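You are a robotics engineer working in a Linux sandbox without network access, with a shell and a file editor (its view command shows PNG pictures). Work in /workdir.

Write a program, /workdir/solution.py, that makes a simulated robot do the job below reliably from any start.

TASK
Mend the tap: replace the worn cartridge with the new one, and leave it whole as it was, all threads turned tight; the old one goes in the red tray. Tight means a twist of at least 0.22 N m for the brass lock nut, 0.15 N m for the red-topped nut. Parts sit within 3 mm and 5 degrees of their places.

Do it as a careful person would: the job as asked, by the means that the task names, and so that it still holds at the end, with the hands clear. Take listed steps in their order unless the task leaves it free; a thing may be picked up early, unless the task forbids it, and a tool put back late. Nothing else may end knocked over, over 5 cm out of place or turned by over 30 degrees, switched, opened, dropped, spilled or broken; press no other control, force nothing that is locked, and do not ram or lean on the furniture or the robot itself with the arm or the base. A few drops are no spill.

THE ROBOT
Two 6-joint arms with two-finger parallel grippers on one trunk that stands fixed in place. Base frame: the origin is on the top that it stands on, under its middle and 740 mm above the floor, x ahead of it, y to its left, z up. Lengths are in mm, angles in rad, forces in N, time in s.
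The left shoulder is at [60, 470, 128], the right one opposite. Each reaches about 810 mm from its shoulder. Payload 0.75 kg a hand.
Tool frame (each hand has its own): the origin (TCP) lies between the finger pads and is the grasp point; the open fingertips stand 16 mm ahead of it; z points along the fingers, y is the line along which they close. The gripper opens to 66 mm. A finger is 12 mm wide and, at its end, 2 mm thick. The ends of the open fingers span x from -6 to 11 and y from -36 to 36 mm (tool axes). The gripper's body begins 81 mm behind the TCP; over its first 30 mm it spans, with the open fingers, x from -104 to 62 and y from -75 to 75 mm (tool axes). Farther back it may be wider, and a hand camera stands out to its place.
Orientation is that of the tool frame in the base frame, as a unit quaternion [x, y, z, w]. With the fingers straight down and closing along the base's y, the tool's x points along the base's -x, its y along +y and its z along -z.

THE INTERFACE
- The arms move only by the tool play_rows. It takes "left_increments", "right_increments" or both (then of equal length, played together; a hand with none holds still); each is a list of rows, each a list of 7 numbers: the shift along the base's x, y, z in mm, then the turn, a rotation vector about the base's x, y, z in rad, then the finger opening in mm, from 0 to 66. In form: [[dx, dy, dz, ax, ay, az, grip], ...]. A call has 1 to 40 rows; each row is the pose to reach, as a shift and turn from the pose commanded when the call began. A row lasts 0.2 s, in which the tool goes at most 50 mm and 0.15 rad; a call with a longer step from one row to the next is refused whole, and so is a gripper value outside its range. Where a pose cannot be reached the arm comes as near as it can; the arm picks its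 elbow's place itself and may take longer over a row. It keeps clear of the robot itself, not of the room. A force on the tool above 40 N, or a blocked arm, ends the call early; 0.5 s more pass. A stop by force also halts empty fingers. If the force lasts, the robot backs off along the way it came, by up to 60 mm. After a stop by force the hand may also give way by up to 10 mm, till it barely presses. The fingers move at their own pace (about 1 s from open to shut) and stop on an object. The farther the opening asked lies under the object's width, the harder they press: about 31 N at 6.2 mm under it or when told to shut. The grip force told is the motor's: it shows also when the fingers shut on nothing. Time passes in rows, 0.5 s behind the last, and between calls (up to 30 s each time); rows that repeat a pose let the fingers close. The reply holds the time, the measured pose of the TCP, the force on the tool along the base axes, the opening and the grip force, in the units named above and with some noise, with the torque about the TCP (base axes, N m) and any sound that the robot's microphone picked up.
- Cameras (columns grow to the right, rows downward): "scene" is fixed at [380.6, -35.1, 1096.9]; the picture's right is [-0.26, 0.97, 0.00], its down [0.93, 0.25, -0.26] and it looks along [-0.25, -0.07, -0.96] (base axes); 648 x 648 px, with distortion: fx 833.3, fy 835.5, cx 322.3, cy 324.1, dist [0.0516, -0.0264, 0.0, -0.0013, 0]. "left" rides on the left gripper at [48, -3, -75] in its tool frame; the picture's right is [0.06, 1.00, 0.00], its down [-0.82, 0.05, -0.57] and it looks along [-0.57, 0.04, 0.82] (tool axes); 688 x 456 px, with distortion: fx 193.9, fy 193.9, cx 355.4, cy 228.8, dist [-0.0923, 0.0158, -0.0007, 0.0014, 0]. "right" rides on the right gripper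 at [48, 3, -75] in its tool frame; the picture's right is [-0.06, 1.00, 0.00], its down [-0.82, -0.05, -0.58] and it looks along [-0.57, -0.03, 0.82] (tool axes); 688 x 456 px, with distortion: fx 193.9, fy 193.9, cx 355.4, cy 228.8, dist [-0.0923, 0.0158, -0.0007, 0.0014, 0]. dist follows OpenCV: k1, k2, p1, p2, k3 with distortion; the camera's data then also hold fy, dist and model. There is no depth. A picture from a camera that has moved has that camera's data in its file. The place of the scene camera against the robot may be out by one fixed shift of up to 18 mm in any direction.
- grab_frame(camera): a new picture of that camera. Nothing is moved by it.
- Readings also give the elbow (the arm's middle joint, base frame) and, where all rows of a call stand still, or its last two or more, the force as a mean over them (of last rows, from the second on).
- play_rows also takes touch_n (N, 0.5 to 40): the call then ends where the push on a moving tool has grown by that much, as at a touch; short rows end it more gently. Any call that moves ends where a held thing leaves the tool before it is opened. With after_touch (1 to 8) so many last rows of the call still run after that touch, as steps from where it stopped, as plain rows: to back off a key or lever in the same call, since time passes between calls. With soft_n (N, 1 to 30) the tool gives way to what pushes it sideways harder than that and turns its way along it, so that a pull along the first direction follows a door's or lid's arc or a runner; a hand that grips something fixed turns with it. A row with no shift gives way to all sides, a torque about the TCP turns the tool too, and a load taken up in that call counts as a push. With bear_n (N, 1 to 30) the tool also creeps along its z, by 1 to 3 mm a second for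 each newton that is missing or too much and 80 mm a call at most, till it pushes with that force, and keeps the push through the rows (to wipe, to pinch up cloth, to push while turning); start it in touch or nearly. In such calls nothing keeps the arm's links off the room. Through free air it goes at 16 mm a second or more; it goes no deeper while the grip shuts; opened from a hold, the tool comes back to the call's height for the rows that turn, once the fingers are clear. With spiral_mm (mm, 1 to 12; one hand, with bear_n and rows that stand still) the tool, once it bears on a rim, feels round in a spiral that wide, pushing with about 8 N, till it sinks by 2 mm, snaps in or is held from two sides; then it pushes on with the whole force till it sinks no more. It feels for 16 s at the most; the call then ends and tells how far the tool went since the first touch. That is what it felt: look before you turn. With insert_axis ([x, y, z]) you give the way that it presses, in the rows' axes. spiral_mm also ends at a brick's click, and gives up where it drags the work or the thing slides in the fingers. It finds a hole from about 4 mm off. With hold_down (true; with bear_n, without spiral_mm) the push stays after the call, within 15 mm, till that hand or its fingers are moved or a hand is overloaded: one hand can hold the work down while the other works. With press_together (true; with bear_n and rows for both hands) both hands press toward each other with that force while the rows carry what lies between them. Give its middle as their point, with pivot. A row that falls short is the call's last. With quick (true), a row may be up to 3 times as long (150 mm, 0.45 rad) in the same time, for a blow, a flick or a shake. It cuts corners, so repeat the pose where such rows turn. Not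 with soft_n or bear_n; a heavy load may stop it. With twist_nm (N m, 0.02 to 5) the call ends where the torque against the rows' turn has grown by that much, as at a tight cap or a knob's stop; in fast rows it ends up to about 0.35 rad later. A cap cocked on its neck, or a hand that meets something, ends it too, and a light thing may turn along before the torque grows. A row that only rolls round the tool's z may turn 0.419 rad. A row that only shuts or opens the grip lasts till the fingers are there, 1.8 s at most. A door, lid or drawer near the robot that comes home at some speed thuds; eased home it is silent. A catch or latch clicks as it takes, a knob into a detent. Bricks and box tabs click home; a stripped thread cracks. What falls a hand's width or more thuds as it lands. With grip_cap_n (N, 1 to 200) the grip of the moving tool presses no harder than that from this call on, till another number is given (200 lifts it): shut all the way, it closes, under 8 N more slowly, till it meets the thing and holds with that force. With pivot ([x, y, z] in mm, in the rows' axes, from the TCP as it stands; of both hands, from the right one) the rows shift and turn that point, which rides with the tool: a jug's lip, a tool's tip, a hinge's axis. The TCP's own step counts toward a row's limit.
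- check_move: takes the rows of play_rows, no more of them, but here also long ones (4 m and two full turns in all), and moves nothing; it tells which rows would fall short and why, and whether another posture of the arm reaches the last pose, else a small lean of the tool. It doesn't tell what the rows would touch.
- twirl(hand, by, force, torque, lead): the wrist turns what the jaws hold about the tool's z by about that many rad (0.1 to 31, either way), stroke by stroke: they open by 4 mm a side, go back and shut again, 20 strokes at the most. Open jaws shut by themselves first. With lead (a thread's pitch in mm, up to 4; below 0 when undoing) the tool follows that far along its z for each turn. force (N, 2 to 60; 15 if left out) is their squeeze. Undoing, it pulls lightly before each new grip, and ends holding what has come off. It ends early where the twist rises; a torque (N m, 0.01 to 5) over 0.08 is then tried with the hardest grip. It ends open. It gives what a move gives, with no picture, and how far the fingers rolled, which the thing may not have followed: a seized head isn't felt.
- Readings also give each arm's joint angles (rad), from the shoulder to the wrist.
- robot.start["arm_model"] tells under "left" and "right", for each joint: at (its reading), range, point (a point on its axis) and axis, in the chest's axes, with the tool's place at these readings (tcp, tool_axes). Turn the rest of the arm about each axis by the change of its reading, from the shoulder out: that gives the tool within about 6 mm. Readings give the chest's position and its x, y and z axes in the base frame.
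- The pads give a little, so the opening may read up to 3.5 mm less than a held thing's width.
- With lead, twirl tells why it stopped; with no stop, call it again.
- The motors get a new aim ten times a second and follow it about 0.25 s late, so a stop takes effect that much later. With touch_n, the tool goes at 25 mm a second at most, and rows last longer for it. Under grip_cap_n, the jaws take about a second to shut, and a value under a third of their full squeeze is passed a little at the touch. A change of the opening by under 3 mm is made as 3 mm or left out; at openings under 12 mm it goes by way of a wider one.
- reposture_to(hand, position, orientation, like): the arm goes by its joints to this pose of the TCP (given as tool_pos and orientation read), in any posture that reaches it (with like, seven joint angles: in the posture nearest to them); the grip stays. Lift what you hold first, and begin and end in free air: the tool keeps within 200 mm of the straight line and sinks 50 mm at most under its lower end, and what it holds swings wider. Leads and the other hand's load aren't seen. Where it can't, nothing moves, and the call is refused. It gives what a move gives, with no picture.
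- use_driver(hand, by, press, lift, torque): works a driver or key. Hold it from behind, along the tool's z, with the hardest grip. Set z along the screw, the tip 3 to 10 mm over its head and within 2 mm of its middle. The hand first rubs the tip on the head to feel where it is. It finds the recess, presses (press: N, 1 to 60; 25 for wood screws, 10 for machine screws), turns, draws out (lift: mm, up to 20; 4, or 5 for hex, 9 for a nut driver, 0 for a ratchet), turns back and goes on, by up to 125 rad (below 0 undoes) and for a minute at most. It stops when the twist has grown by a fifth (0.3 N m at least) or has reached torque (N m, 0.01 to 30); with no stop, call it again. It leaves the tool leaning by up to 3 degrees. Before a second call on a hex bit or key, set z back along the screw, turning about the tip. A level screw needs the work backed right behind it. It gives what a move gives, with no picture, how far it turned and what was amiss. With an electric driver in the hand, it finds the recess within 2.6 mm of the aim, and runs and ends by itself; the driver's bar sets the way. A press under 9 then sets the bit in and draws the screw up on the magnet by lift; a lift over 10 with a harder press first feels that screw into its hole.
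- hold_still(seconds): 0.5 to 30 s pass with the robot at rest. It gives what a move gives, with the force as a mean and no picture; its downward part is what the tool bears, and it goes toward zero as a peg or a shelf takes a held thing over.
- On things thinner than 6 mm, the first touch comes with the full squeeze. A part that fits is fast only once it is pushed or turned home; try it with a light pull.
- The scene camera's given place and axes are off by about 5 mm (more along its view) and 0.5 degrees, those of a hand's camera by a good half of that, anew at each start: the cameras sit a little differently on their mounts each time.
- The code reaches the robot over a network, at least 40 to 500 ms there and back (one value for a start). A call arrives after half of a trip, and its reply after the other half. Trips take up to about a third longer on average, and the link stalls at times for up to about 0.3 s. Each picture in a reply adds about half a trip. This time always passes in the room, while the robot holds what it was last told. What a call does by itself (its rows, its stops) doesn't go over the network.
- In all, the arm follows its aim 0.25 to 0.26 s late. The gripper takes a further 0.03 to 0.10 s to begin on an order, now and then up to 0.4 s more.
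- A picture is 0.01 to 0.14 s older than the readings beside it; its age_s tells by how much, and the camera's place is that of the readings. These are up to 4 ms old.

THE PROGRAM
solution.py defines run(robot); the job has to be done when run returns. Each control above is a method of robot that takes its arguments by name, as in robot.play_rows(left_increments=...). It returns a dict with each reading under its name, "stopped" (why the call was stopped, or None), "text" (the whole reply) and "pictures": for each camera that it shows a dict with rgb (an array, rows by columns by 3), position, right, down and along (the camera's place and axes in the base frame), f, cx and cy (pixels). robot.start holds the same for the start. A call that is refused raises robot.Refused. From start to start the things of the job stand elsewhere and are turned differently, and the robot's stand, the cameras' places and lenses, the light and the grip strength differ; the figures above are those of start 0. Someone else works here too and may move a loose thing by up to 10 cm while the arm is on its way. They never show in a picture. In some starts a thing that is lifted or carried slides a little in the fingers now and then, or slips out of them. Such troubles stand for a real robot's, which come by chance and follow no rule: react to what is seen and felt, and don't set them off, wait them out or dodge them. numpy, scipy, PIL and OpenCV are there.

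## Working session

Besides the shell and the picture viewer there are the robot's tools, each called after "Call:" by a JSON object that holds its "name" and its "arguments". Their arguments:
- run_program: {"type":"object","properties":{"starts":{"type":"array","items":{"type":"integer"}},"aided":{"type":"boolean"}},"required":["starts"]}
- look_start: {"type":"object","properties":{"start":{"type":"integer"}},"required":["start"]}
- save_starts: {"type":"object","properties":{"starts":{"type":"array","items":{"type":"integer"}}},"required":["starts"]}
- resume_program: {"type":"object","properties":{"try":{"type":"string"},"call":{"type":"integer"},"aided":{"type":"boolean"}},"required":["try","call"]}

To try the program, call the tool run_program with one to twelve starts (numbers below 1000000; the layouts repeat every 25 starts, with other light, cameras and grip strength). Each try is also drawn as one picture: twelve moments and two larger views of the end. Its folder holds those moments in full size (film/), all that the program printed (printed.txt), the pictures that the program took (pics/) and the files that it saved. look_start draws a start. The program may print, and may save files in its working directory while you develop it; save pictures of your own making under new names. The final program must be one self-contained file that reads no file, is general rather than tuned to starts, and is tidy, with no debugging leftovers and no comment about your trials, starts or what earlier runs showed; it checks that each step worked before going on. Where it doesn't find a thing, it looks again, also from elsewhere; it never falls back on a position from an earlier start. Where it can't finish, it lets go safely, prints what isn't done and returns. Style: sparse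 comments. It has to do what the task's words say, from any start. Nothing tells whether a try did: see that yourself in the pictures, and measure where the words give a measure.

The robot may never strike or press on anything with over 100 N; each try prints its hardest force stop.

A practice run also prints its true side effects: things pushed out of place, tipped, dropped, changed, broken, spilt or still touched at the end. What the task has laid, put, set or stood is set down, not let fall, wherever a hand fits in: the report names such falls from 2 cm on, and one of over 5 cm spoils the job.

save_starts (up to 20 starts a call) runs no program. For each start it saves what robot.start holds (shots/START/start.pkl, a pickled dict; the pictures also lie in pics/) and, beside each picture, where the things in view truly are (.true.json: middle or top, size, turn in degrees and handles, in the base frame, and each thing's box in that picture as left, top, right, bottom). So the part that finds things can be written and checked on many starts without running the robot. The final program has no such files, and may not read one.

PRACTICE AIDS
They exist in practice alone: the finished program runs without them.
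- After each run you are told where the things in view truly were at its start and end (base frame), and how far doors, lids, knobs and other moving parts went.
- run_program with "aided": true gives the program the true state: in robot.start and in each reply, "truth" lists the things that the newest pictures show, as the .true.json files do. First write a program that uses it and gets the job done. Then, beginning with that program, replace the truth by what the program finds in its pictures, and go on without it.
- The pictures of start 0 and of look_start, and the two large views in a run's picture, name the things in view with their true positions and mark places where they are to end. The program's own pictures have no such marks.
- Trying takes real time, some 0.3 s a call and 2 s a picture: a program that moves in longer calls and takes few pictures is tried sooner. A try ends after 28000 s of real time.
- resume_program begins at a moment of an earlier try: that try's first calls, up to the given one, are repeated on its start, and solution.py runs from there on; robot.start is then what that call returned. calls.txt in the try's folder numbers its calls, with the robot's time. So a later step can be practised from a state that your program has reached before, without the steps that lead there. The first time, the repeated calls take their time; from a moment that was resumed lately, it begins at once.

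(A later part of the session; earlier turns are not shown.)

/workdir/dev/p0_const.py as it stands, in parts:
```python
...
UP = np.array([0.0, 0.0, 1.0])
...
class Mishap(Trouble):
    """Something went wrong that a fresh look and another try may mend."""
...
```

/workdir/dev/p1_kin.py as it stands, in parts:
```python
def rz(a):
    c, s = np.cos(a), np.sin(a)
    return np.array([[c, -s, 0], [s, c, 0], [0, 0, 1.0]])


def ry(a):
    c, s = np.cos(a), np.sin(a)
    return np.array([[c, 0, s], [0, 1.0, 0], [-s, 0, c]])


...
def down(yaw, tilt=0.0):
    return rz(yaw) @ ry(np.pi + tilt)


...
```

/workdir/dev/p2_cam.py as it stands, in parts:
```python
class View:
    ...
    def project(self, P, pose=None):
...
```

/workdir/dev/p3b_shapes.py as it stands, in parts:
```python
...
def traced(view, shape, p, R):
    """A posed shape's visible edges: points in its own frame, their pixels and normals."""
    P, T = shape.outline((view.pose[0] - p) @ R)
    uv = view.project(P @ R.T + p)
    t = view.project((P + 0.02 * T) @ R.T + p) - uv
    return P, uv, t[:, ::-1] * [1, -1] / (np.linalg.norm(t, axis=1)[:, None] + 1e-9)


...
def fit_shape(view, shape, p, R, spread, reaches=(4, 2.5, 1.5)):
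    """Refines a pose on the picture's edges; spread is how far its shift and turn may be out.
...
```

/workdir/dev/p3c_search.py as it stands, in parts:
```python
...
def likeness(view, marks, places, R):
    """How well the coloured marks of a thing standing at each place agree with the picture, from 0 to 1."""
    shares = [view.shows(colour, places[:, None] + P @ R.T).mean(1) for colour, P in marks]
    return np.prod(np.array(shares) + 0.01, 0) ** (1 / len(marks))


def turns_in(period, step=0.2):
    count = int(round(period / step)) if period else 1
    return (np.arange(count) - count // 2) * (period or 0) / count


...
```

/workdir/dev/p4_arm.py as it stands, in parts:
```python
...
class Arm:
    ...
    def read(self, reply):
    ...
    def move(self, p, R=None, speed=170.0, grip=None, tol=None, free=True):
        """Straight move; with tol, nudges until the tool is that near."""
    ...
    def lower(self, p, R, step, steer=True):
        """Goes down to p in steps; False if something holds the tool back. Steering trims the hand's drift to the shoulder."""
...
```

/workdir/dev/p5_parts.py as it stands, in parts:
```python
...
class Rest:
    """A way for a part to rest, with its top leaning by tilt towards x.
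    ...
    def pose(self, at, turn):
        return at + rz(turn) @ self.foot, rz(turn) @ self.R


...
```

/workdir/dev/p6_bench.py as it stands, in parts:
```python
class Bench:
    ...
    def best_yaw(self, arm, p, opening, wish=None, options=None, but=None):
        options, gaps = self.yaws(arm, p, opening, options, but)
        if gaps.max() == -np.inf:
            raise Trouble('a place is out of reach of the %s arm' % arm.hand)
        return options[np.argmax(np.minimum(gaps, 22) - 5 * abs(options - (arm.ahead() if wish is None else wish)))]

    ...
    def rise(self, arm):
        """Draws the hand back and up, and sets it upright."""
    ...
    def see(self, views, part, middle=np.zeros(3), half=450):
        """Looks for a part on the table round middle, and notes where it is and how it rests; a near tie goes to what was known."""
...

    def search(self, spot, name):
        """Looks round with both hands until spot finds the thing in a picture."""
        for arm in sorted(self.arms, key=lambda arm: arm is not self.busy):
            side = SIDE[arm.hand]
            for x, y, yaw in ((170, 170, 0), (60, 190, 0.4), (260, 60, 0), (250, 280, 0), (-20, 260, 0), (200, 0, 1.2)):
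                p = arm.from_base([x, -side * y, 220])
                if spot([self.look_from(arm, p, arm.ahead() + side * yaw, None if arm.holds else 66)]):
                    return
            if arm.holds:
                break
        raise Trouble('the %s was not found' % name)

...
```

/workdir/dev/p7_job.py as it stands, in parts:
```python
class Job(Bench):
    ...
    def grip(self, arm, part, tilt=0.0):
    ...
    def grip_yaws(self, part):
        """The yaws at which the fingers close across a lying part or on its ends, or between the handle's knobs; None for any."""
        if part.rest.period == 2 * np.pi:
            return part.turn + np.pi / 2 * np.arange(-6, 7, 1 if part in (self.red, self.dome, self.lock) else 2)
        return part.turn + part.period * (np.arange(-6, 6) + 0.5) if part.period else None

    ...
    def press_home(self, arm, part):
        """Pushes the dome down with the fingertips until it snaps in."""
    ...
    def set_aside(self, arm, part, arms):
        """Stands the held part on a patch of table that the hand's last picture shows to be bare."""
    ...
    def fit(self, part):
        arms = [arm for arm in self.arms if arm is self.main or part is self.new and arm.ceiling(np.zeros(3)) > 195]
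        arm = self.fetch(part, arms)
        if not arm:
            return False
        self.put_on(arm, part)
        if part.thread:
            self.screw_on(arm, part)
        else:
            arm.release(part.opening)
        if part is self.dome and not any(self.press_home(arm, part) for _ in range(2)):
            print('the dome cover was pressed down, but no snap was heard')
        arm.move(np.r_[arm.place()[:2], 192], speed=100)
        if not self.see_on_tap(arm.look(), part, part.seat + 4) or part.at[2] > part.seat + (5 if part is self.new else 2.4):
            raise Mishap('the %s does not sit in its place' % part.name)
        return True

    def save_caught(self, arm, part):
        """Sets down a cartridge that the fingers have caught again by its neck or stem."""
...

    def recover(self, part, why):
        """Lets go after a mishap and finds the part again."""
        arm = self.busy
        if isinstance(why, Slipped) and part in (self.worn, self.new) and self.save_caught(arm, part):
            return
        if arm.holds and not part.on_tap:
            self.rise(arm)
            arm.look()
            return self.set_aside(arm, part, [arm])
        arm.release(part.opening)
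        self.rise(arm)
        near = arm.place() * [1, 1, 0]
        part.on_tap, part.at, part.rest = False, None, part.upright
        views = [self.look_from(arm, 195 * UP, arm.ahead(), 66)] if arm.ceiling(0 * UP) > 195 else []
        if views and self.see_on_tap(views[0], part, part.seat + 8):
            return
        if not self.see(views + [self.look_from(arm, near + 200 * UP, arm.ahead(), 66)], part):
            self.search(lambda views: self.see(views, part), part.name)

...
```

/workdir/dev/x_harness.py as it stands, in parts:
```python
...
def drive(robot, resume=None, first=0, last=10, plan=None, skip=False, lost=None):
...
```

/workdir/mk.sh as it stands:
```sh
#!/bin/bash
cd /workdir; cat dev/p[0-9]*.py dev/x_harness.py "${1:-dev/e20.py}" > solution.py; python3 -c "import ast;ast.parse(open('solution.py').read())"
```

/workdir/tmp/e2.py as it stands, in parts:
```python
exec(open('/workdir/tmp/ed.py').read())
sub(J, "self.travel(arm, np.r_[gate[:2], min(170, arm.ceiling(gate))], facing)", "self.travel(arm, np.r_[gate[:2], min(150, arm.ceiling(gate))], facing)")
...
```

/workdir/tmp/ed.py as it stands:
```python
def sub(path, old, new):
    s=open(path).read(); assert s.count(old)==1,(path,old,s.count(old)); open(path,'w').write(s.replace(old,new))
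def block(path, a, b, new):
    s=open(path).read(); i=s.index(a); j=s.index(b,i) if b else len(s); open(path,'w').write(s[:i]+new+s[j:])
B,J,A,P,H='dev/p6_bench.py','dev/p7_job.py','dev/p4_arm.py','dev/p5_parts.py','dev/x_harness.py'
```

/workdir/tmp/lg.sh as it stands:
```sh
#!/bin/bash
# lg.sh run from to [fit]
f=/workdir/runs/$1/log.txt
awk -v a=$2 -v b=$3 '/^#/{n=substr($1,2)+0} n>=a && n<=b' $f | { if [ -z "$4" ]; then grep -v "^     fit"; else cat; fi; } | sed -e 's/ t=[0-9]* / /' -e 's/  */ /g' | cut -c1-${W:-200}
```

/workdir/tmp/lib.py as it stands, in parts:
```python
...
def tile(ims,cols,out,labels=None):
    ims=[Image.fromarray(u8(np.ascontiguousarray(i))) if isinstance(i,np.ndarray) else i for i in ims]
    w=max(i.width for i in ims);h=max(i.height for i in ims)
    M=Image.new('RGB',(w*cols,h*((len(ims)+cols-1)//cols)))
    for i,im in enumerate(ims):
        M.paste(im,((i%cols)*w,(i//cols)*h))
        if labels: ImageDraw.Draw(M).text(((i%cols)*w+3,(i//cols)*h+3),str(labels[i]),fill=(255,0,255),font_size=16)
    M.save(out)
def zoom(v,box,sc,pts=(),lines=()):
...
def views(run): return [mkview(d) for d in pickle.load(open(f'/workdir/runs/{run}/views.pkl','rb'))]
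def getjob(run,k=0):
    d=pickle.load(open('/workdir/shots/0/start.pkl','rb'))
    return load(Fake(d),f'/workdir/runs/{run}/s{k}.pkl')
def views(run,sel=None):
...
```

View /workdir/tmp/a.png

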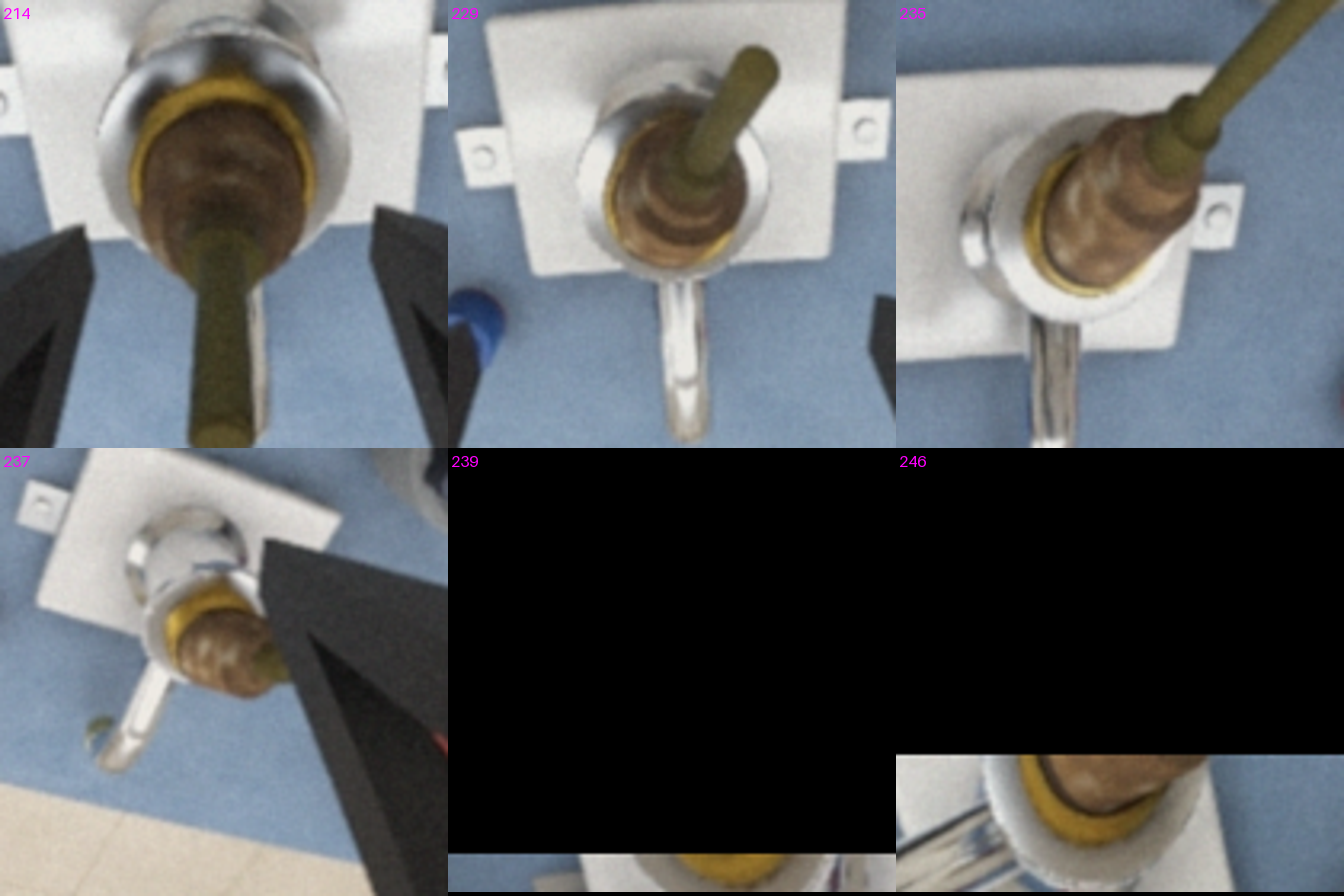

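```bash
cd /workdir && cat dev/p1_kin.py dev/p2_cam.py dev/p3_edges.py dev/p3b_shapes.py dev/p3c_search.py
```

```text
def rz(a):
    c, s = np.cos(a), np.sin(a)
    return np.array([[c, -s, 0], [s, c, 0], [0, 0, 1.0]])


def ry(a):
    c, s = np.cos(a), np.sin(a)
    return np.array([[c, 0, s], [0, 1.0, 0], [-s, 0, c]])


def rotm(w):
    return Rot.from_rotvec(w).as_matrix()


def rotv(R):
    return Rot.from_matrix(R).as_rotvec()


def down(yaw, tilt=0.0):
    return rz(yaw) @ ry(np.pi + tilt)


def heading(R):
    return np.arctan2(-R[0, 1], R[1, 1])


def wrap(a, period=2 * np.pi):
    return (a + period / 2) % period - period / 2


def shoulder(hand):
    return np.array([60.0, -470.0 * SIDE[hand], 128.0])


def chain(hand, q):
    s = SIDE[hand]
    R1 = rz(s * q[0])
    R3 = R1 @ ry(q[1] + q[2])
    R4 = R3 @ rz(s * q[3])
    R5 = R4 @ ry(q[4])
    S = shoulder(hand)
    E = S + R1 @ ry(q[1]) @ [59.55, 0, 300.0]
    W = E + 300.0 * R3[:, 2]
    axes = np.array([s * UP, R1[:, 1], R1[:, 1], s * R3[:, 2], R4[:, 1], s * R5[:, 2]])
    return W + TOOL_LENGTH * R5[:, 2], R5 @ rz(s * q[5]), axes, np.array([S, S, E, W, W, W])


def fk(hand, q):
    return chain(hand, q)[:2]


def jacobian(hand, q):
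    p, _, axes, points = chain(hand, q)
    return np.vstack([np.cross(axes, p - points).T, axes.T])


def ik(hand, p, R, roll=None):
    """Elbow-up joint angles for a tool pose, or None; the wrist roll is the one nearest to `roll`."""
    s = SIDE[hand]
    w = p - TOOL_LENGTH * R[:, 2] - shoulder(hand)
    upper, fore, d = np.hypot(59.55, 300.0), 300.0, np.linalg.norm(w)
    if not 60 < d < upper + fore:
        return None
    waist = np.arctan2(w[1], w[0])
    line = np.arctan2(np.hypot(w[0], w[1]), w[2])
    q1 = line - np.arccos((upper ** 2 + d * d - fore ** 2) / (2 * upper * d)) - np.arctan2(59.55, 300.0)
    q12 = line + np.arccos((fore ** 2 + d * d - upper ** 2) / (2 * fore * d))
    roll = s * (waist - heading(R)) if roll is None else roll
    M = (rz(waist) @ ry(q12)).T @ R
    a, c = np.arctan2(M[1, 2], M[0, 2]), np.arctan2(M[2, 1], -M[2, 0])
    return np.array([s * waist, q1, q12 - q1, s * a, np.arccos(np.clip(M[2, 2], -1, 1)), roll + wrap(s * c - roll)])


class View:
    """One picture with its lens and the camera pose that goes with it."""

    def __init__(self, pic):
        self.develop(np.asarray(pic['rgb']).astype(np.float32))
        u, _, vt = np.linalg.svd(np.array([pic['right'], pic['down'], pic['along']], float).T)
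        self.pose = np.array(pic['position'], float), u @ vt
        self.f = np.array([pic['f'], pic.get('fy', pic['f'])], float)
        self.c = np.array([pic['cx'], pic['cy']], float)
        self.dist = np.array(pic.get('dist', np.zeros(5)), float)

    def develop(self, rgb):
        """Takes out the camera's brightness and colour cast, with the blue table top as the reference."""
        some = rgb[::4, ::4].reshape(-1, 3)
        some = some[(abs(blueness(some) - 0.17) < 0.11) & (some[:, 1] > 80)]
        self.rgb = rgb * (TABLE / np.median(some, 0)).astype(np.float32) if len(some) > 200 else rgb
        self.tint = cv2.GaussianBlur(self.rgb @ np.float32([[0.2, 0.9, 0], [0.2, -0.9, 1], [0.2, 0, -1]]), (0, 0), 0.5)
        slope = (cv2.Sobel(self.tint, -1, 1, 0) + 1j * cv2.Sobel(self.tint, -1, 0, 1)) / 8
        self.grain = ndi.gaussian_filter((slope ** 2).sum(2) / ((abs(slope) ** 2).sum(2) + 25), 0.8)
        r, g, b = np.moveaxis(cv2.GaussianBlur(self.rgb, (0, 0), 0.7) + 1, -1, 0)
        red = (r > 1.75 * g) & (r > 1.6 * b) & (r > 50)
        table = (abs(np.log(r / g) + 0.16) < 0.09) & (abs(np.log(b / g) - 0.15) < 0.08) & (g > 55)
        white = (abs(np.log(r / b)) < 0.17) & (g > 140)
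        self.colours = {
            'red': red,
            'brass': (b < 0.8 * g) & (r > 0.95 * g) & (r > 40) & ~red,
            'blue': (r < 0.55 * b) & (g < 0.72 * b) & (b > 55),
            'white': white,
            'table': table,
            'thing': ~table & (g > 75),
            'other': ~table,
            'pale': table | white,
            'ground': table | white | red}

    def project(self, P, pose=None):
        p, R = pose or self.pose
        X = (np.asarray(P, float) - p) @ R
        n = np.clip(X[..., :2] / np.maximum(X[..., 2:], 1e-3), -3, 3)
        x, y = n[..., 0], n[..., 1]
        k1, k2, p1, p2, k3 = self.dist
        r2 = np.minimum(x * x + y * y, 1.5 * ((self.c / self.f) ** 2).sum())
        g = 1 + r2 * (k1 + r2 * (k2 + r2 * k3))
        bent = [x * g + 2 * p1 * x * y + p2 * (r2 + 2 * x * x), y * g + p1 * (r2 + 2 * y * y) + 2 * p2 * x * y]
        return np.stack(bent, -1) * self.f + self.c

    def inside(self, uv, margin=0):
        rows, cols = self.rgb.shape[:2]
        return (uv[..., 0] >= margin) & (uv[..., 0] < cols - margin) & (uv[..., 1] >= margin) & (uv[..., 1] < rows - margin)

    def sample(self, uv, img=None):
        img = self.rgb if img is None else img
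        if img.ndim == 3:
            return np.stack([self.sample(uv, img[..., k]) for k in range(3)], -1)
        return ndi.map_coordinates(img, [uv[..., 1], uv[..., 0]], order=1, mode='nearest')

    def shows(self, colour, P):
        """Which of these points look that colour."""
        uv = np.rint(self.project(P)).astype(int)
        inside = self.inside(uv)
        return inside & self.colours[colour][uv[..., 1] * inside, uv[..., 0] * inside]


def ring(radius, z, n=32):
    a = np.arange(n) * 2 * np.pi / n
    out = np.c_[np.cos(a), np.sin(a), 0 * a]
    return out * radius + z * UP, out


def plate_outline():
    ends = [([s * PLATE[0], y, PLATE[2]], [s, 0, 0]) for s in (-1, 1) for y in np.arange(-58, 59, 4.0) if abs(y) > 13]
    sides = [([x, s * PLATE[1], PLATE[2]], [0, s, 0]) for s in (-1, 1) for x in np.arange(-44, 45, 3.0) if abs(x) > 16]
    return tuple(np.array(part, float) for part in zip(*(ends + sides)))


def finger_outline(opening):
    """Points and directions of the fingertips' silhouette in the tool frame, and the finger of each."""
    tip, heel = np.array([9.34, opening / 2 - 0.03, 16.56]), np.array([-2.51, opening / 2 + 1.02, 19.49])
    back, face = np.array([0.169, 0.546, -1]), np.array([-0.168, 0, -1])
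    one = [(tip + back * t, -back) for t in np.arange(4, 17, 2.0)]
    one += [(tip + (heel - tip) * t, heel - tip) for t in (0.3, 0.45, 0.6, 0.75)]
    one += [(heel + face * t, face) for t in np.arange(4, 25, 2.5)]
    P, T = (np.array(part) for part in zip(*one))
    return np.vstack([P, P * [1, -1, 1]]), np.vstack([T, T * [1, -1, 1]]), np.repeat([1, -1], len(P))


def normals(view, pose, P, out):
    """Pixels of points on a level outline, and the outline's outward normals in the picture."""
    uv = view.project(P, pose)
    t = view.project(P + 0.2 * np.cross(UP, out), pose) - uv
    n = np.c_[t[:, 1], -t[:, 0]]
    n /= np.linalg.norm(n, axis=1)[:, None] + 1e-9
    return uv, n * np.sign((n * (view.project(P + 0.2 * out, pose) - uv)).sum(1))[:, None]


def blueness(c):
    return (c[..., 2] - c[..., 0]) / (c[..., 2] + c[..., 0] + 1)


def plate_step(c, inner, outer):
    ok = (blueness(outer) > blueness(inner) + 0.07) & (abs(blueness(inner)) < 0.14) & (inner[..., 0] > outer[..., 0] + 20)
    return c[..., 0], ok & (outer[..., 2] > 0.35 * inner[..., 2])


def red_step(c, inner, outer):
    return c[..., 0] - c[..., 1], (inner[..., 0] > 1.8 * inner[..., 1]) & (outer[..., 0] < 1.6 * outer[..., 1] + 20)


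def finger_step(c, inner, outer):
    return -c.mean(-1), (outer.min(-1) > inner.max(-1) + 20) & (np.ptp(inner, axis=-1) < 25)


def find_edges(view, uv, n, reach, step, least=6.0):
    """Strongest fall of step's signal along each normal: which were found, and their pixels."""
    s = np.arange(-reach - 3, reach + 3.01, 0.25)
    c = view.sample(uv[:, None] + n[:, None] * s[:, None])
    signal, ok = step(c, np.roll(c, 10, 1), np.roll(c, -10, 1))
    g = -4 * ndi.gaussian_filter1d(signal, 3, axis=1, order=1)
    peak = ok & (g >= np.roll(g, 1, 1)) & (g > np.roll(g, -1, 1)) & (abs(s) <= reach) & (g > least)
    k, r = np.clip(np.argmax(np.where(peak, g, -1), 1), 1, len(s) - 2), np.arange(len(uv))
    shift = s[k] + 0.125 * (g[r, k - 1] - g[r, k + 1]) / np.minimum(g[r, k - 1] - 2 * g[r, k] + g[r, k + 1], -1e-6)
    return peak[r, k] & view.inside(uv, 6), uv + n * np.clip(shift, -reach - 1, reach + 1)[:, None]


def best_shift(view, uv, n, reach, signal):
    """The whole-pixel shift that puts an outline on the clearest fall of signal."""
    g = np.arange(-reach, reach + 1)
    shifts = np.stack(np.meshgrid(g, g), -1).reshape(-1, 1, 2)
    fall = view.sample(uv + shifts - 2 * n, signal) - view.sample(uv + shifts + 2 * n, signal)
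    return shifts[np.clip(fall, -40, 40).sum(1).argmax(), 0]


def lathe(profile, creases=(), n=48):
    """Edge elements of a turned solid: point, direction, the normals either side, and whether it always shows."""
    profile = np.array(profile, float)
    a = np.arange(n) * 2 * np.pi / n

    def spin(r, z, lag=0.0):
        return np.c_[r * np.cos(a + lag), r * np.sin(a + lag), z + 0 * a]

    runs = np.diff(profile, axis=0)
    faces = runs[:, ::-1] * [1, -1] / np.linalg.norm(runs, axis=1)[:, None]
    rows = []
    for k, (run, face) in enumerate(zip(runs, faces)):
        if k:
            thin = max(1, round(14 / profile[k, 0]))
            rows.append(np.c_[spin(*profile[k]), spin(1, 0, np.pi / 2), spin(*faces[k - 1]), spin(*face), [k in creases] * n][::thin])
        count = int(np.linalg.norm(run) / 2.2) if face[0] > 0.1 else 0
        for t in (np.arange(count) + 0.5) / max(count, 1):
            rows.append(np.c_[spin(*(profile[k] + t * run)), spin(*run), spin(*face, -np.pi / n), spin(*face, np.pi / n), 0 * a])
    return np.vstack(rows)


class Shape:
    """A turned part in its own frame: origin in the middle of its foot, z along its axis."""

    def __init__(self, profile, creases=(), knob=None):
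        self.profile = np.array(profile, float)
        self.height = self.profile[:, 1].max()
        self.elements = lathe(profile, creases)
        self.solid = ndi.binary_erosion(cv2.fillPoly(np.zeros((400, 160), np.uint8), [np.rint(4 * self.profile + 4).astype(np.int32)], 1))
        for k in range(4 if knob else 0):
            turn = rz(k * np.pi / 2) @ ry(np.pi / 2)
            e = lathe(knob[1], n=24)
            e[:, :12] = (e[:, :12].reshape(-1, 4, 3) @ turn.T).reshape(-1, 12)
            e[:, 2] += knob[0]
            self.elements = np.vstack([self.elements, e])

    def shows(self, P, eye):
        """Which points the part itself does not hide."""
        ray = (eye - P) / np.linalg.norm(eye - P, axis=1)[:, None]
        X = P[:, None] + ray[:, None] * np.arange(1.0, 60, 1.5)[:, None]
        cell = np.rint(4 * np.array([X[..., 2], np.hypot(X[..., 0], X[..., 1]) + 0.15]) + 4).astype(int)
        return ~self.solid[cell[0].clip(0, 399), cell[1].clip(0, 159)].any(1)

    def outline(self, eye):
        """Points and directions of the edges seen from eye."""
        e = self.elements
        a, b = (((eye - e[:, :3]) * e[:, k:k + 3]).sum(1) > 0 for k in (6, 9))
        e = e[(a != b) | (a & (e[:, 12] > 0))]
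        e = e[self.shows(e[:, :3], eye)]
        return e[:, :3], e[:, 3:6]


def colour_edges(view, uv, n, reach):
    """The clearest change of colour along each normal: which were found, and their pixels."""
    s = np.arange(-reach - 1, reach + 1.01, 0.25)
    c = view.sample(uv[:, None] + n[:, None] * s[:, None], view.tint)
    g = np.linalg.norm(np.gradient(c, 0.25, axis=1), axis=2)
    g = ndi.gaussian_filter1d(g, 2, axis=1, mode='nearest')
    peak = (g >= np.roll(g, 1, 1)) & (g > np.roll(g, -1, 1)) & (abs(s) <= reach) & (g > 3.5)
    k = np.clip(np.where(peak, g / (1 + (s / reach) ** 2), -1).argmax(1), 1, len(s) - 2)
    r = np.arange(len(uv))
    shift = s[k] + 0.125 * (g[r, k - 1] - g[r, k + 1]) / np.minimum(g[r, k - 1] - 2 * g[r, k] + g[r, k + 1], -1e-6)
    return peak[r, k] & view.inside(uv, 4), uv + n * np.clip(shift, -reach, reach)[:, None]


def traced(view, shape, p, R):
    """A posed shape's visible edges: points in its own frame, their pixels and normals."""
    P, T = shape.outline((view.pose[0] - p) @ R)
    uv = view.project(P @ R.T + p)
    t = view.project((P + 0.02 * T) @ R.T + p) - uv
    return P, uv, t[:, ::-1] * [1, -1] / (np.linalg.norm(t, axis=1)[:, None] + 1e-9)


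def align(view, shape, p, R, shifts):
    """How well the best of these shifts lays a posed shape's outline on the picture's edges, and that shift."""
    _, uv, n = traced(view, shape, p, R)
    middle = p + R[:, 2] * shape.height / 2
    uv = np.rint(uv[::2] + (view.project(middle + shifts) - view.project(middle))[:, None]).astype(int)
    inside = view.inside(uv)
    agree = (view.grain[uv[..., 1] * inside, uv[..., 0] * inside] * (n[::2] @ [1, -1j]) ** 2).real
    scores = (agree * inside).mean(1)
    return scores.max(), shifts[scores.argmax()]


def fit_shape(view, shape, p, R, spread, reaches=(4, 2.5, 1.5)):
    """Refines a pose on the picture's edges; spread is how far its shift and turn may be out.

    Returns the pose and the share of the outline that lies on an edge; knobs count more, as they tell the turn.
    """
    x, spread = np.zeros(6), np.asarray(spread, float)

    def posed(x):
        return p + x[:3], rotm(x[3:]) @ R

    def gaps(x):
        q, Q = posed(x)
        return ((view.project(P @ Q.T + q) - uv) * n).sum(1)

    for reach in reaches:
        P, uv, n = traced(view, shape, *posed(x))
        found, uv = colour_edges(view, uv, n, reach)
        J = np.array([(gaps(x + d) - gaps(x)) * 100 for d in np.diag(spread) / 100]).T
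        for _ in range(6):
            e = gaps(x)
            w = found / (1 + (e / (0.25 * reach)) ** 2)
            x -= spread * np.linalg.solve((J.T * w) @ J + np.eye(6), (J.T * w) @ e + x / spread)
    on_knob = np.hypot(P[:, 0], P[:, 1]) > shape.profile[:, 0].max() + 1
    return *posed(x), float(np.average(found & (abs(gaps(x)) < 0.8), weights=1 + 4 * on_knob))


def lattice(middle, half, step):
    """A square of level points round middle."""
    g = np.arange(-half, half + 1e-6, step)
    return np.stack(np.meshgrid(g, g, [0.0], indexing='ij'), -1)[:, :, 0] + middle


def corners(x, y, z):
    return np.array([[a * x, b * y, z] for a in (1, -1) for b in (1, -1)], float)


def likeness(view, marks, places, R):
    """How well the coloured marks of a thing standing at each place agree with the picture, from 0 to 1."""
    shares = [view.shows(colour, places[:, None] + P @ R.T).mean(1) for colour, P in marks]
    return np.prod(np.array(shares) + 0.01, 0) ** (1 / len(marks))


def turns_in(period, step=0.2):
    count = int(round(period / step)) if period else 1
    return (np.arange(count) - count // 2) * (period or 0) / count


def guesses(view, marks, places, period=None, step=0.2, apart=25.0, most=3, bias=0.0):
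    """The likeliest places and turns for a thing with these marks, best first, each with its likeness."""
    places, turns = places.reshape(-1, 3), turns_in(period, step)
    colour, P = marks[0]
    places = places[view.shows(colour, places[:, None] + P[::3]).mean(1) > 0.3]
    scores = np.array([likeness(view, marks, places, rz(turn)) * (1 - bias * abs(turn)) for turn in turns])
    found = []
    while len(found) < most and scores.size and scores.max() > 0.3:
        k, best = np.unravel_index(scores.argmax(), scores.shape)
        near = np.linalg.norm(places - places[best], axis=1) < apart
        weight = np.maximum(scores - 0.93 * scores.max(), 0) * near
        weight /= weight.sum()
        turn = turns[k] + weight.sum(1) @ np.clip(wrap(turns - turns[k], period or 1), -0.3, 0.3)
        found.append((weight.sum(0) @ places, turn, scores.max()))
        scores[:, near] = 0
    return found


def widest(mask, places):
    """The middle and radius of the largest disc in a mask over a lattice."""
    room = ndi.distance_transform_edt(np.pad(mask, 1))[1:-1, 1:-1] * CELL
    best = np.unravel_index(room.argmax(), room.shape)
    near = np.linalg.norm(places - places[best], axis=2) < 30
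    return places[near & (room >= room.max() - 3)].mean(0), room.max()


TAP_MARKS = [
    ('brass', ring(19, 103, 12)[0]),
    ('white', np.vstack([corners(44, 59, 13.5), corners(44, 35, 13.5), corners(22, 59, 13.5)])),
    ('table', np.vstack([corners(59, 58, 4), corners(59, 35, 4), corners(44, 74, 4), corners(25, 74, 4)])),
    ('thing', np.vstack([corners(44, 59, 13.5), [[0, -76, 2], [0, 76, 2]]])),
    ('thing', np.array([[65, 0, 50], [80, 0, 52], [95, 0, 52], [108, 0, 47], [115, 0, 35.0]]))]
RED_MARK = ('red', ring(5, 166, 6)[0])


def spot_tap(view, middle, half, marks=()):
    """The tap's place and turn in the view's frame, or None."""
    found = guesses(view, [*marks, *TAP_MARKS], lattice(middle, half, 4), 2 * np.pi, 0.13, 60, 1, 0.06)
    return found[0][:2] if found and found[0][2] > 0.65 else None
```

```bash
cd /workdir && W=260 tmp/lg.sh 031_start14 270 290 | grep -v " r " | head -20; W=170 tmp/lg.sh 035_start141 442 470
```

```text
#270 l lower<take_off<fetch p=[ -1.1 -0.3 123.3] tilt=[-0. -0.] yaw=0.01 open=47.0 gf=0 F=[-0.8 -3.4 2.4] Mz=-0.01 dev=[-7 7 7 -2 -1 7] 
#271 l lower<take_off<fetch p=[ -0.6 -0.2 115.2] tilt=[0.1 0.2] yaw=0.01 open=47.0 gf=0 F=[ 0.1 -2.1 3.1] Mz=-0.10 dev=[-7 4 13 1 -8 7] 
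#272 l fingers<grip<take_off p=[ -0.7 -0.2 114.9] tilt=[-0. 0.1] yaw=0.01 open=30.6 gf=32 F=[-0.4 -3.3 5.9] Mz=-0.07 dev=[-6 5 10 -2 -4 7] 
#273 l comes_loose<take_off<fetch p=[ -0.4 -0.5 122.4] tilt=[-0. 0.4] yaw=0.01 open=30.6 gf=33 F=[-0.5 1.1 -4.9] Mz=-0.07 dev=[ -5 -17 -2 -1 -6 3] 
#274 l move<take_off<fetch p=[ 0.3 -0.1 140. ] tilt=[0.2 0.3] yaw=0.01 open=30.6 gf=32 F=[ 0.1 -1.1 -5.6] Mz=0.10 dev=[ -6 -19 -8 3 2 -6] 
#275 l move<travel<look_from p=[ -0.2 -1.5 172.9] tilt=[-0.1 -0. ] yaw=0.00 open=0.0 gf=26 F=[-0.4 -2. -3.8] Mz=0.05 dev=[ -4 -14 -7 -1 0 -2] injected slip 
#276 l slack<save_caught<recover p=[ 0.1 -1. 173.2] tilt=[0. 0.1] yaw=0.00 open=0.0 gf=26 F=[ 0.6 -0.4 0.4] Mz=-0.06 dev=[ 0 -2 -1 2 -2 0] 
#277 l fingers<save_caught<recover p=[ 0.1 -1. 173.2] tilt=[0. 0.1] yaw=0.00 open=0.0 gf=26 F=[ 0.9 -0.4 -0.1] Mz=-0.06 dev=[ 0 -2 -1 2 -2 0] 
#278 l slack<release<recover p=[ -0. -1. 173.2] tilt=[0. 0.1] yaw=0.00 open=0.0 gf=26 F=[ 1.3 -4.8 -0.1] Mz=-0.05 dev=[ 0 -2 -1 0 0 0] 
#279 l fingers<release<recover p=[ 0.4 -0.9 173.1] tilt=[0.2 0.1] yaw=0.00 open=46.6 gf=0 F=[ 0.2 -0.8 -0.4] Mz=-0.06 dev=[ 0 -2 -2 2 1 0] 
#280 l move<rise<recover p=[ -0.2 -1.2 196.8] tilt=[-0.1 0.2] yaw=0.00 open=46.6 gf=0 F=[-1.2 11. -4.1] Mz=-0.02 dev=[ 0 5 -2 -1 -4 0] 
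#281 l move<travel<look_from p=[ 0.7 -0.3 194.7] tilt=[0.3 0.3] yaw=0.01 open=65.9 gf=0 F=[ 1. -13.4 3. ] Mz=-0.12 dev=[ -4 -15 7 2 -2 5] 
#282 LOOK scrap worn cartridge look_from<recover<carry_out [('new cartr', [234.0, -137.0, 44.0], 72.0, 0), ('cross han', [11.0, -138.0, 14.0], 134.0, 0), ('brass loc', [12.0, -329.0, 24.0], -67.0, 90), ('gold dome', [162.0, -177.0, 20.0], 105.0, 0), ('worn car
 on tap worn cartridge [-0. -0.8 84.2] yaw -0.00 share 0.29 like 0.78
#283 l move<travel<look_from p=[ 2.3 -0.1 199.7] tilt=[-0.1 -0. ] yaw=0.01 open=65.9 gf=0 F=[-0.9 -0.7 -4.5] Mz=0.15 dev=[ -4 -13 -9 0 2 -5] 
#284 l move<travel<look_from p=[ -0.6 -1.3 200.8] tilt=[ 0. -0.2] yaw=0.01 open=65.9 gf=0 F=[-0.3 10.1 -3.8] Mz=-0.15 dev=[ 5 8 -9 -1 2 6] 
#285 LOOK scrap worn cartridge look_from<recover<carry_out [('new cartr', [234.0, -137.0, 44.0], 72.0, 0), ('cross han', [11.0, -138.0, 14.0], 134.0, 0), ('brass loc', [12.0, -329.0, 24.0], -67.0, 90), ('gold dome', [162.0, -177.0, 20.0], 105.0, 0), ('worn car
#286 l move<travel<look_from p=[ -0.8 -0.3 223.3] tilt=[ 0.1 -0. ] yaw=0.01 open=65.9 gf=0 F=[-0.7 12.7 -4.9] Mz=-0.03 dev=[ 4 10 -11 0 3 3] 
#287 l move<travel<look_from p=[ 57.1 172. 223.9] tilt=[ 0. -0.] yaw=0.01 open=65.9 gf=0 F=[ 1.6 -7.6 2.7] Mz=0.10 dev=[ -7 -10 7 0 -2 -7] 
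#288 LOOK scrap worn cartridge look_from<search<recover [('new cartr', [234.0, -137.0, 44.0], 72.0, 0), ('cross han', [11.0, -138.0, 14.0], 134.0, 0), ('gold dome', [162.0, -177.0, 20.0], 105.0, 0), ('worn cart', [90.0, -8.0, 118.0], 100.0, 50), ('red tray', [
#442 LOOK fit cross handle fit<carry_out<drive 
 on tap cross handle [ 0.5 -0.3 124. ] yaw 0.00 share 0.75 like 1.01
==== 9 fit red-topped nut
#443 r move<travel<pick p=[ 1. -1.1 206. ] tilt=[0. 0.1] yaw=-0.78 open=49.2 gf=0 F=[ -1.3 -11.9 -4.6] Mz=0.09 dev=[ 2 9 -11 0 3 4] 
#444 r move<travel<pick p=[ -60.3 -140.1 205. ] tilt=[ 0. -0.1] yaw=0.02 open=39.2 gf=0 F=[0.4 8.8 2.9] Mz=-0.10 dev=[ 3 -10 6 1 -2 -3] 
#445 r move<travel<pick p=[ -60.8 -140.5 121.6] tilt=[-0.1 0.2] yaw=0.01 open=39.2 gf=0 F=[0.9 0.8 3.4] Mz=0.14 dev=[4 9 3 0 2 7] 
#446 LOOK fit red-topped nut pick<fetch<fit 
 see red-topped nut 0.80 [ -60.4 -139.6 -0.1] tilt 0.00 turn 0.01
#447 r move<pick<fetch p=[ -61.6 -140.1 40.7] tilt=[-0. -0.1] yaw=0.01 open=39.2 gf=0 F=[1.1 1.1 3.2] Mz=0.09 dev=[ 3 7 7 -1 -3 4] 
#448 r settle<move<pick p=[ -59.6 -140.4 40.2] tilt=[-0. -0.2] yaw=0.01 open=39.2 gf=0 F=[-1. 1.2 2.2] Mz=-0.15 dev=[-4 5 6 -1 -3 -6] 
#449 r lower<pick<fetch p=[ -60.5 -140.1 19.7] tilt=[ 0.1 -0.8] yaw=0.01 open=39.2 gf=0 F=[0.3 0. 2.9] Mz=0.13 dev=[ 4 -4 14 2 -12 4] 
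#450 r fingers<grip<pick p=[ -60.8 -140.7 19. ] tilt=[ 0. -0.7] yaw=0.01 open=0.0 gf=21 F=[1. 2. 2.2] Mz=0.08 dev=[ 4 -3 10 -1 -6 5] 
#451 r slack<release<recover p=[ -60.5 -140.8 18.9] tilt=[ 0.1 -0.8] yaw=0.01 open=0.0 gf=20 F=[ 1.2 -1.6 0. ] Mz=0.10 dev=[ 0 -3 0 3 -2 0] 
#452 r fingers<release<recover p=[ -60.3 -140.7 19. ] tilt=[ 0.2 -0.7] yaw=0.01 open=39.0 gf=0 F=[ 1. -3.4 0.3] Mz=0.09 dev=[-1 -2 -1 5 0 -2] 
#453 r move<rise<recover p=[ -60.8 -140.7 195.1] tilt=[ 0.2 -0.8] yaw=0.01 open=39.0 gf=0 F=[-0.6 -0.8 -4.8] Mz=-0.04 dev=[ -3 -11 -8 1 0 -3] 
#454 r move<travel<look_from p=[ -0.2 0.9 195.2] tilt=[ 0.3 -0.1] yaw=0.01 open=66.0 gf=0 F=[ -2.2 -12.2 -4.2] Mz=-0.14 dev=[-6 6 -5 4 0 -7] 
#455 LOOK fit red-topped nut look_from<recover<carry_out 
 on tap red-topped nut [ -1.1 0.5 150.8] yaw 0.00 share 0.49 like 0.01
#456 r move<travel<look_from p=[ 0.9 1.3 200.8] tilt=[-0. -0.1] yaw=0.01 open=66.0 gf=0 F=[ -2.8 -12.8 -5. ] Mz=-0.14 dev=[-4 5 -4 1 -1 -7] 
#457 r move<travel<look_from p=[ -62.3 -142.3 200. ] tilt=[-0.1 0.2] yaw=0.01 open=66.0 gf=0 F=[1.2 8.1 2.5] Mz=0.16 dev=[ 4 -6 3 0 1 8] 
#458 LOOK fit red-topped nut look_from<recover<carry_out 
 see red-topped nut 0.87 [-103.6 -88.3 -0. ] tilt 0.00 turn 0.01
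#459 r move<travel<pick p=[ -83.2 -106.9 201. ] tilt=[0.1 0.2] yaw=-0.74 open=39.0 gf=0 F=[ 1.5 -8.1 -3.8] Mz=0.10 dev=[ 5 7 -8 0 1 4] 
#460 r move<travel<pick p=[ -81.2 -106.9 190.5] tilt=[-0.1 -0. ] yaw=-0.74 open=39.0 gf=0 F=[-0.8 0.7 3.5] Mz=-0.11 dev=[-2 6 8 0 -3 -3] 
#461 r move<pick<fetch p=[ -81.8 -107.2 189.8] tilt=[-13.5 12.7] yaw=-0.74 open=39.0 gf=0 F=[0.1 8.6 2. ] Mz=-0.05 dev=[-4 -9 5 2 0 -4] 
#462 r move<pick<fetch p=[ -83.7 -107.6 85.9] tilt=[-13.8 12.5] yaw=-0.73 open=39.0 gf=0 F=[0.6 0.9 3.7] Mz=-0.06 dev=[ 4 6 6 -1 -1 0] 
#463 LOOK fit red-topped nut pick<fetch<fit 
 see red-topped nut 1.07 [-103.4 -87.7 -0.1] tilt 0.00 turn 0.01
#464 r move<pick<fetch p=[-100. -90.2 40.1] tilt=[-13.8 12.4] yaw=-0.74 open=39.0 gf=0 F=[-0.1 -6.1 1.4] Mz=0.02 dev=[ 3 5 -4 1 -4 -2] 
#465 r lower<pick<fetch p=[-100.2 -90.7 30.6] tilt=[-13.8 12.6] yaw=-0.73 open=39.0 gf=0 F=[0. 0.5 3.8] Mz=-0.02 dev=[-6 7 8 -1 -2 2] 
#466 r lower<pick<fetch p=[-99.6 -92.7 19.2] tilt=[-13.7 12.2] yaw=-0.74 open=39.0 gf=0 F=[ 0.5 -0.3 1.8] Mz=0.11 dev=[-6 5 5 3 -4 -3] 
#467 r fingers<grip<pick p=[-99.8 -92.3 19.1] tilt=[-13.8 12.4] yaw=-0.74 open=23.9 gf=29 F=[-0.6 1.9 2.2] Mz=-0.03 dev=[-5 5 4 -4 0 -1] 
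#468 r move<rise<pick p=[ -84.9 -106.6 87.2] tilt=[-13.8 12.6] yaw=-0.74 open=23.9 gf=29 F=[-0.4 -0.2 -5.6] Mz=0.03 dev=[ -7 -10 -8 1 1 -2] 
#469 r move<rise<pick p=[ -83.8 -106.2 195.8] tilt=[-13.6 12.8] yaw=-0.75 open=23.9 gf=30 F=[-0. 0.2 -5.6] Mz=0.09 dev=[ -2 -11 -9 0 2 4] 
#470 r move<rise<pick p=[ -84.7 -106.4 195. ] tilt=[-0. -0.] yaw=-0.75 open=23.9 gf=29 F=[ 1.4 -8. -3.7] Mz=0.08 dev=[ 6 5 -8 -1 1 3] 
```

```bash
cd /workdir && python3 - <<'E'
exec(open('/workdir/tmp/ed.py').read())
sub(B,'''    def search(self, spot, name):
''','''    def see_cocked(self, view, part):
        """Looks for a cartridge that leans in the tap's mouth, and notes how it rests there."""
        fits = [fit_shape(view, part.shape, rz(turn) @ [7 - 16 * tilt, 0, 79 + 13 * tilt], rz(turn) @ ry(tilt), [2, 2, 2, 0.1, 0.1, 1e-3])
                for tilt in (0.25, 0.45, 0.65, 0.85) for turn in turns_in(2 * np.pi)]
        scores = [share * likeness(view, part.marks, p[None], R)[0] ** 0.5 for p, R, share in fits]
        p, R, _ = fits[np.argmax(scores)]
        log('   cocked', part.name, p.round(1), R[:, 2].round(2), '%.2f' % max(scores))
        if max(scores) < 0.42:
            return False
        part.rest, part.turn = Rest(part, np.arccos(R[2, 2])), np.arctan2(R[1, 2], R[0, 2])
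        part.at = p - rz(part.turn) @ part.rest.foot
        return True

    def search(self, spot, name):
''')
sub(J,'''    def recover(self, part, why):
''','''    def save_cocked(self, arm, part):
        """Lifts a cocked cartridge out of the tap's mouth and stands it on the table."""
        p = np.r_[part.at[:2], part.seat + part.hang]
        yaw = self.best_yaw(arm, p, part.opening, options=self.grip_yaws(part))
        arm.move(p + 75 * UP, down(yaw), grip=part.opening, tol=1.2)
        if not arm.lower(p, down(yaw), 12):
            raise Mishap('the fingers met something over the %s' % part.name)
        self.grip(arm, part)
        part.lean, part.rest, part.at = -part.rest.tilt * np.cos(part.swing), part.upright, None
        self.rise(arm)
        self.set_aside(arm, part, [arm])

    def recover(self, part, why):
''')
sub(J,'''        arm = self.busy
        if isinstance(why, Slipped) and part in (self.worn, self.new) and self.save_caught(arm, part):
''','''        arm, cartridge = self.busy, part in (self.worn, self.new)
        if isinstance(why, Slipped) and cartridge and self.save_caught(arm, part):
''')
sub(J,'''            return
        if not self.see(views + [''','''            return
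        if views and cartridge and self.see_cocked(views[0], part):
            return self.save_cocked(arm, part)
        if not self.see(views + [''')
E
cat > tmp/v2.py <<'E'
exec(open('/workdir/tmp/lib.py').read())
import time
def log(*a): print(*a)
ims=[];lab=[]
for run,k,calls,name in (('035_start130',4,(229,232),'worn'),('031_start14',4,(282,285),'worn'),('035_start127',5,None,'new'),('031_start4',4,None,'worn'),('031_start0',5,None,'new'),('031_start15',5,None,'new')):
    job=getjob(run,k); part=getattr(job,name)
    vs=views(run,lambda d:(d['call'] in calls) if calls else ('recover' in d['label'] and 'search' not in d['label'] and name in d['label']))
    for v in vs[:2]:
        t=time.time(); print(run,v.call,end=' '); ok=job.see_cocked(v,part)
        u=v.project(np.array([[0,0,110.]]))[0]
        pts=[]
        if ok: pts=[(traced(v,part.shape,*part.rest.pose(part.at,part.turn))[1],'#0f0')]; print('    ',part.at,part.rest.tilt,part.turn,time.time()-t)
        ims.append(zoom(v,(u[0]-70,u[1]-70,u[0]+70,u[1]+70),2.3,pts)); lab.append(run+' %d'%v.call)
tile(ims,4,'tmp/a.png',lab)
E
python3 tmp/v2.py
```

```text
035_start130 229    cocked worn cartridge [ 1.2 -0.  86.7] [-0.47  0.16  0.87] 0.45
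     [-7.7   3.06 78.9 ] 0.5213231816895784 2.806641035442714 1.05666184425354
035_start130 232    cocked worn cartridge [ 2.5 -0.6 85.7] [-0.48  0.17  0.86] 0.45
     [-6.69  2.72 77.63] 0.5397585507390567 2.7964984999635174 1.061546802520752
031_start14 282    cocked worn cartridge [ 7.1  3.  90.1] [-0.72 -0.25  0.65] 0.76
     [-6.59 -1.73 78.16] 0.8644734016205462 -2.809748849971703 1.1732172966003418
031_start14 285    cocked worn cartridge [ 7.   2.9 90.1] [-0.72 -0.25  0.65] 0.75
     [-6.67 -1.81 78.07] 0.8653442619355641 -2.8090328269481013 1.1367943286895752
035_start127 287    cocked new cartridge [ 0.8 -1.5 86.7] [-0.28  0.35  0.89] 0.11
035_start127 290    cocked new cartridge [ 1.3  4.2 87. ] [-0.07 -0.63  0.78] 0.08
031_start4 344    cocked worn cartridge [ 0.3  0.7 82.3] [-0.02 -0.26  0.96] 0.27
031_start4 348    cocked worn cartridge [ 7.   1.3 90. ] [-0.76 -0.08  0.64] 0.02
031_start0 308    cocked new cartridge [ 1.6  0.  86.6] [-0.45 -0.02  0.89] 0.10
031_start0 311    cocked new cartridge [ 1.7 -0.4 85.1] [-0.44  0.05  0.9 ] 0.11
031_start15 404    cocked new cartridge [ 0.8 -1.8 87.1] [-0.29  0.36  0.88] 0.11
031_start15 407    cocked new cartridge [ 1.8  6.3 90.2] [-0.36 -0.6   0.72] 0.12
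```

View /workdir/tmp/a.png

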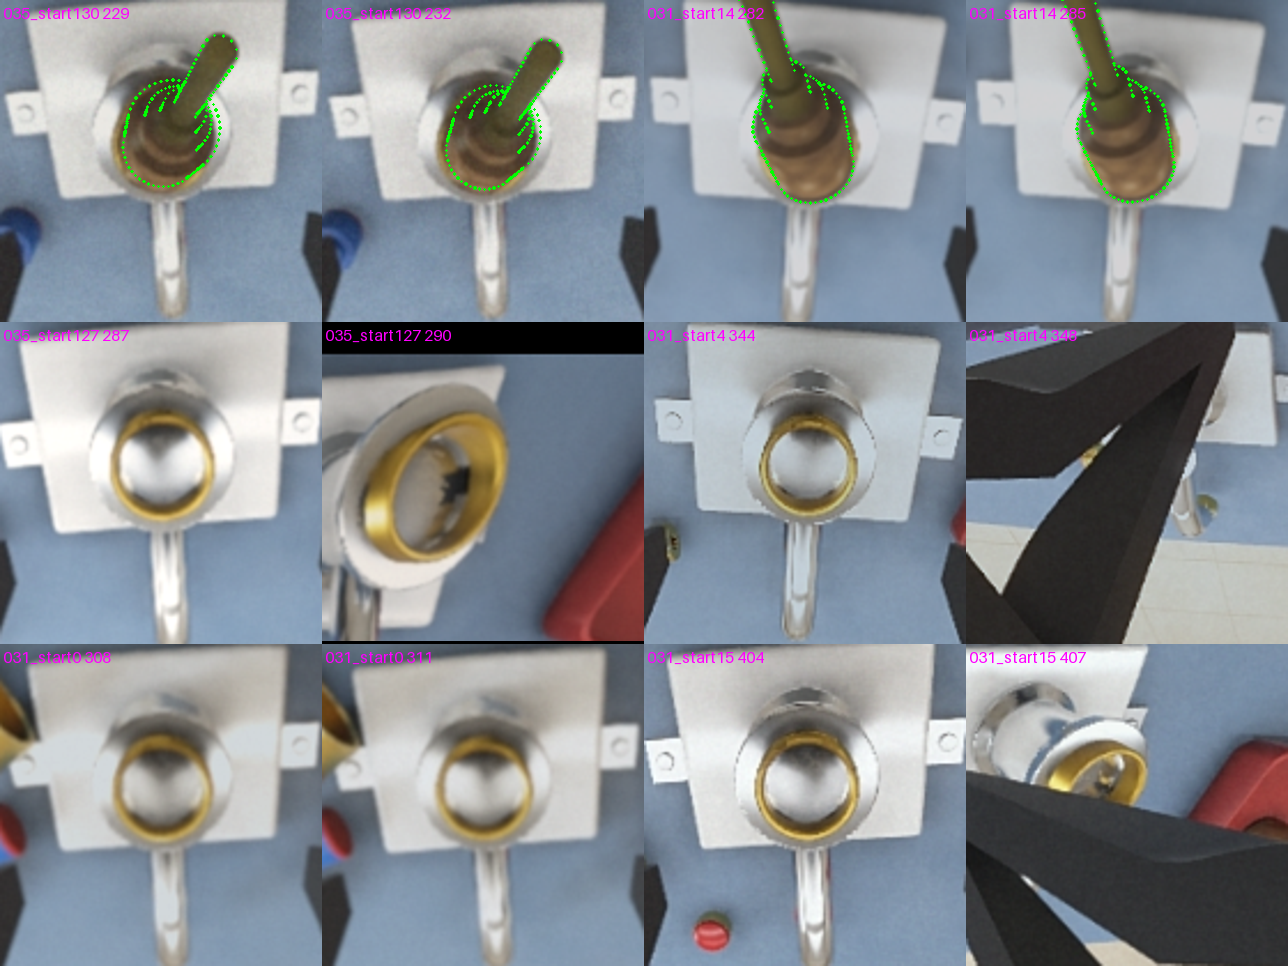

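```bash
cd /workdir && python3 - <<'E'
exec(open('/workdir/tmp/ed.py').read())
sub(B,"        if max(scores) < 0.42:\n","        if max(scores) < 0.36:\n")
sub(J,'''        if part is self.dome and not any(self.press_home(arm, part) for _ in range(2)):
            print('the dome cover was pressed down, but no snap was heard')
''','''        snapped = part is self.dome and any(self.press_home(arm, part) for _ in range(2))
''')
sub(J,"part.seat + (5 if part is self.new else 2.4)","part.seat + (5 if snapped or part is self.new else 2.4)")
E
cat > dev/e22.py <<'E'


def run(robot):
    drive(robot, '/workdir/runs/035_start130/s4.pkl', 4, 5, lost=('right', 221))
E
./mk.sh dev/e22.py; grep -n "^ *22[0-3]\b" runs/035_start130/calls.txt | cut -c1-150; grep "on tap dome" runs/03[25]_start*/log.txt | awk '{print $1, $6,$7,$8,$9,$10,$11,$12,$13,$14}' | column -t | head -60
```

```text
220:220 379.7 s play_rows
221:221 381.9 s play_rows
222:222 383.0 s play_rows
223:223 384.1 s play_rowsbash: column: command not found
```

Call:
{"name": "resume_program", "arguments": {"try": "035_start130", "call": 221, "aided": true}}

```text
start 130: the program ran to its end; ended at 531 s after 96 calls; force stops 0; side effects: none; picture: runs/036_start130/film.png
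truly, at the start (base frame, mm): new cartridge middle [188.0, -200.0, 44.0], turned 58.0 degrees; cross handle middle [115.0, -100.0, 138.0], turned 90.0 degrees; gold dome cover middle [115.0, -100.0, 99.0], turned 90.0 degrees; scrap tray top [175.0, 149.0, 4.0], turned 55.0 degrees
truly, at the end (base frame, mm): new cartridge middle [188.0, -200.0, 44.0], turned 58.0 degrees; cross handle middle [13.0, -208.0, 14.0], turned 44.0 degrees; brass lock nut middle [-87.0, -167.0, 15.0], turned -74.0 degrees; gold dome cover middle [127.0, -257.0, 20.0], turned 96.0 degrees; worn cartridge middle [160.0, 138.0, 48.0], turned 78.0 degrees; scrap tray top [175.0, 149.0, 4.0], turned 55.0 degrees; red tray middle [175.0, 149.0, 15.0], turned 55.0 degrees
4 scrap worn cartridge   from call 257  t=531 real=122 at=[ 45.3 235.3   4. ] axis=[0. 0.]
end at call 317
```

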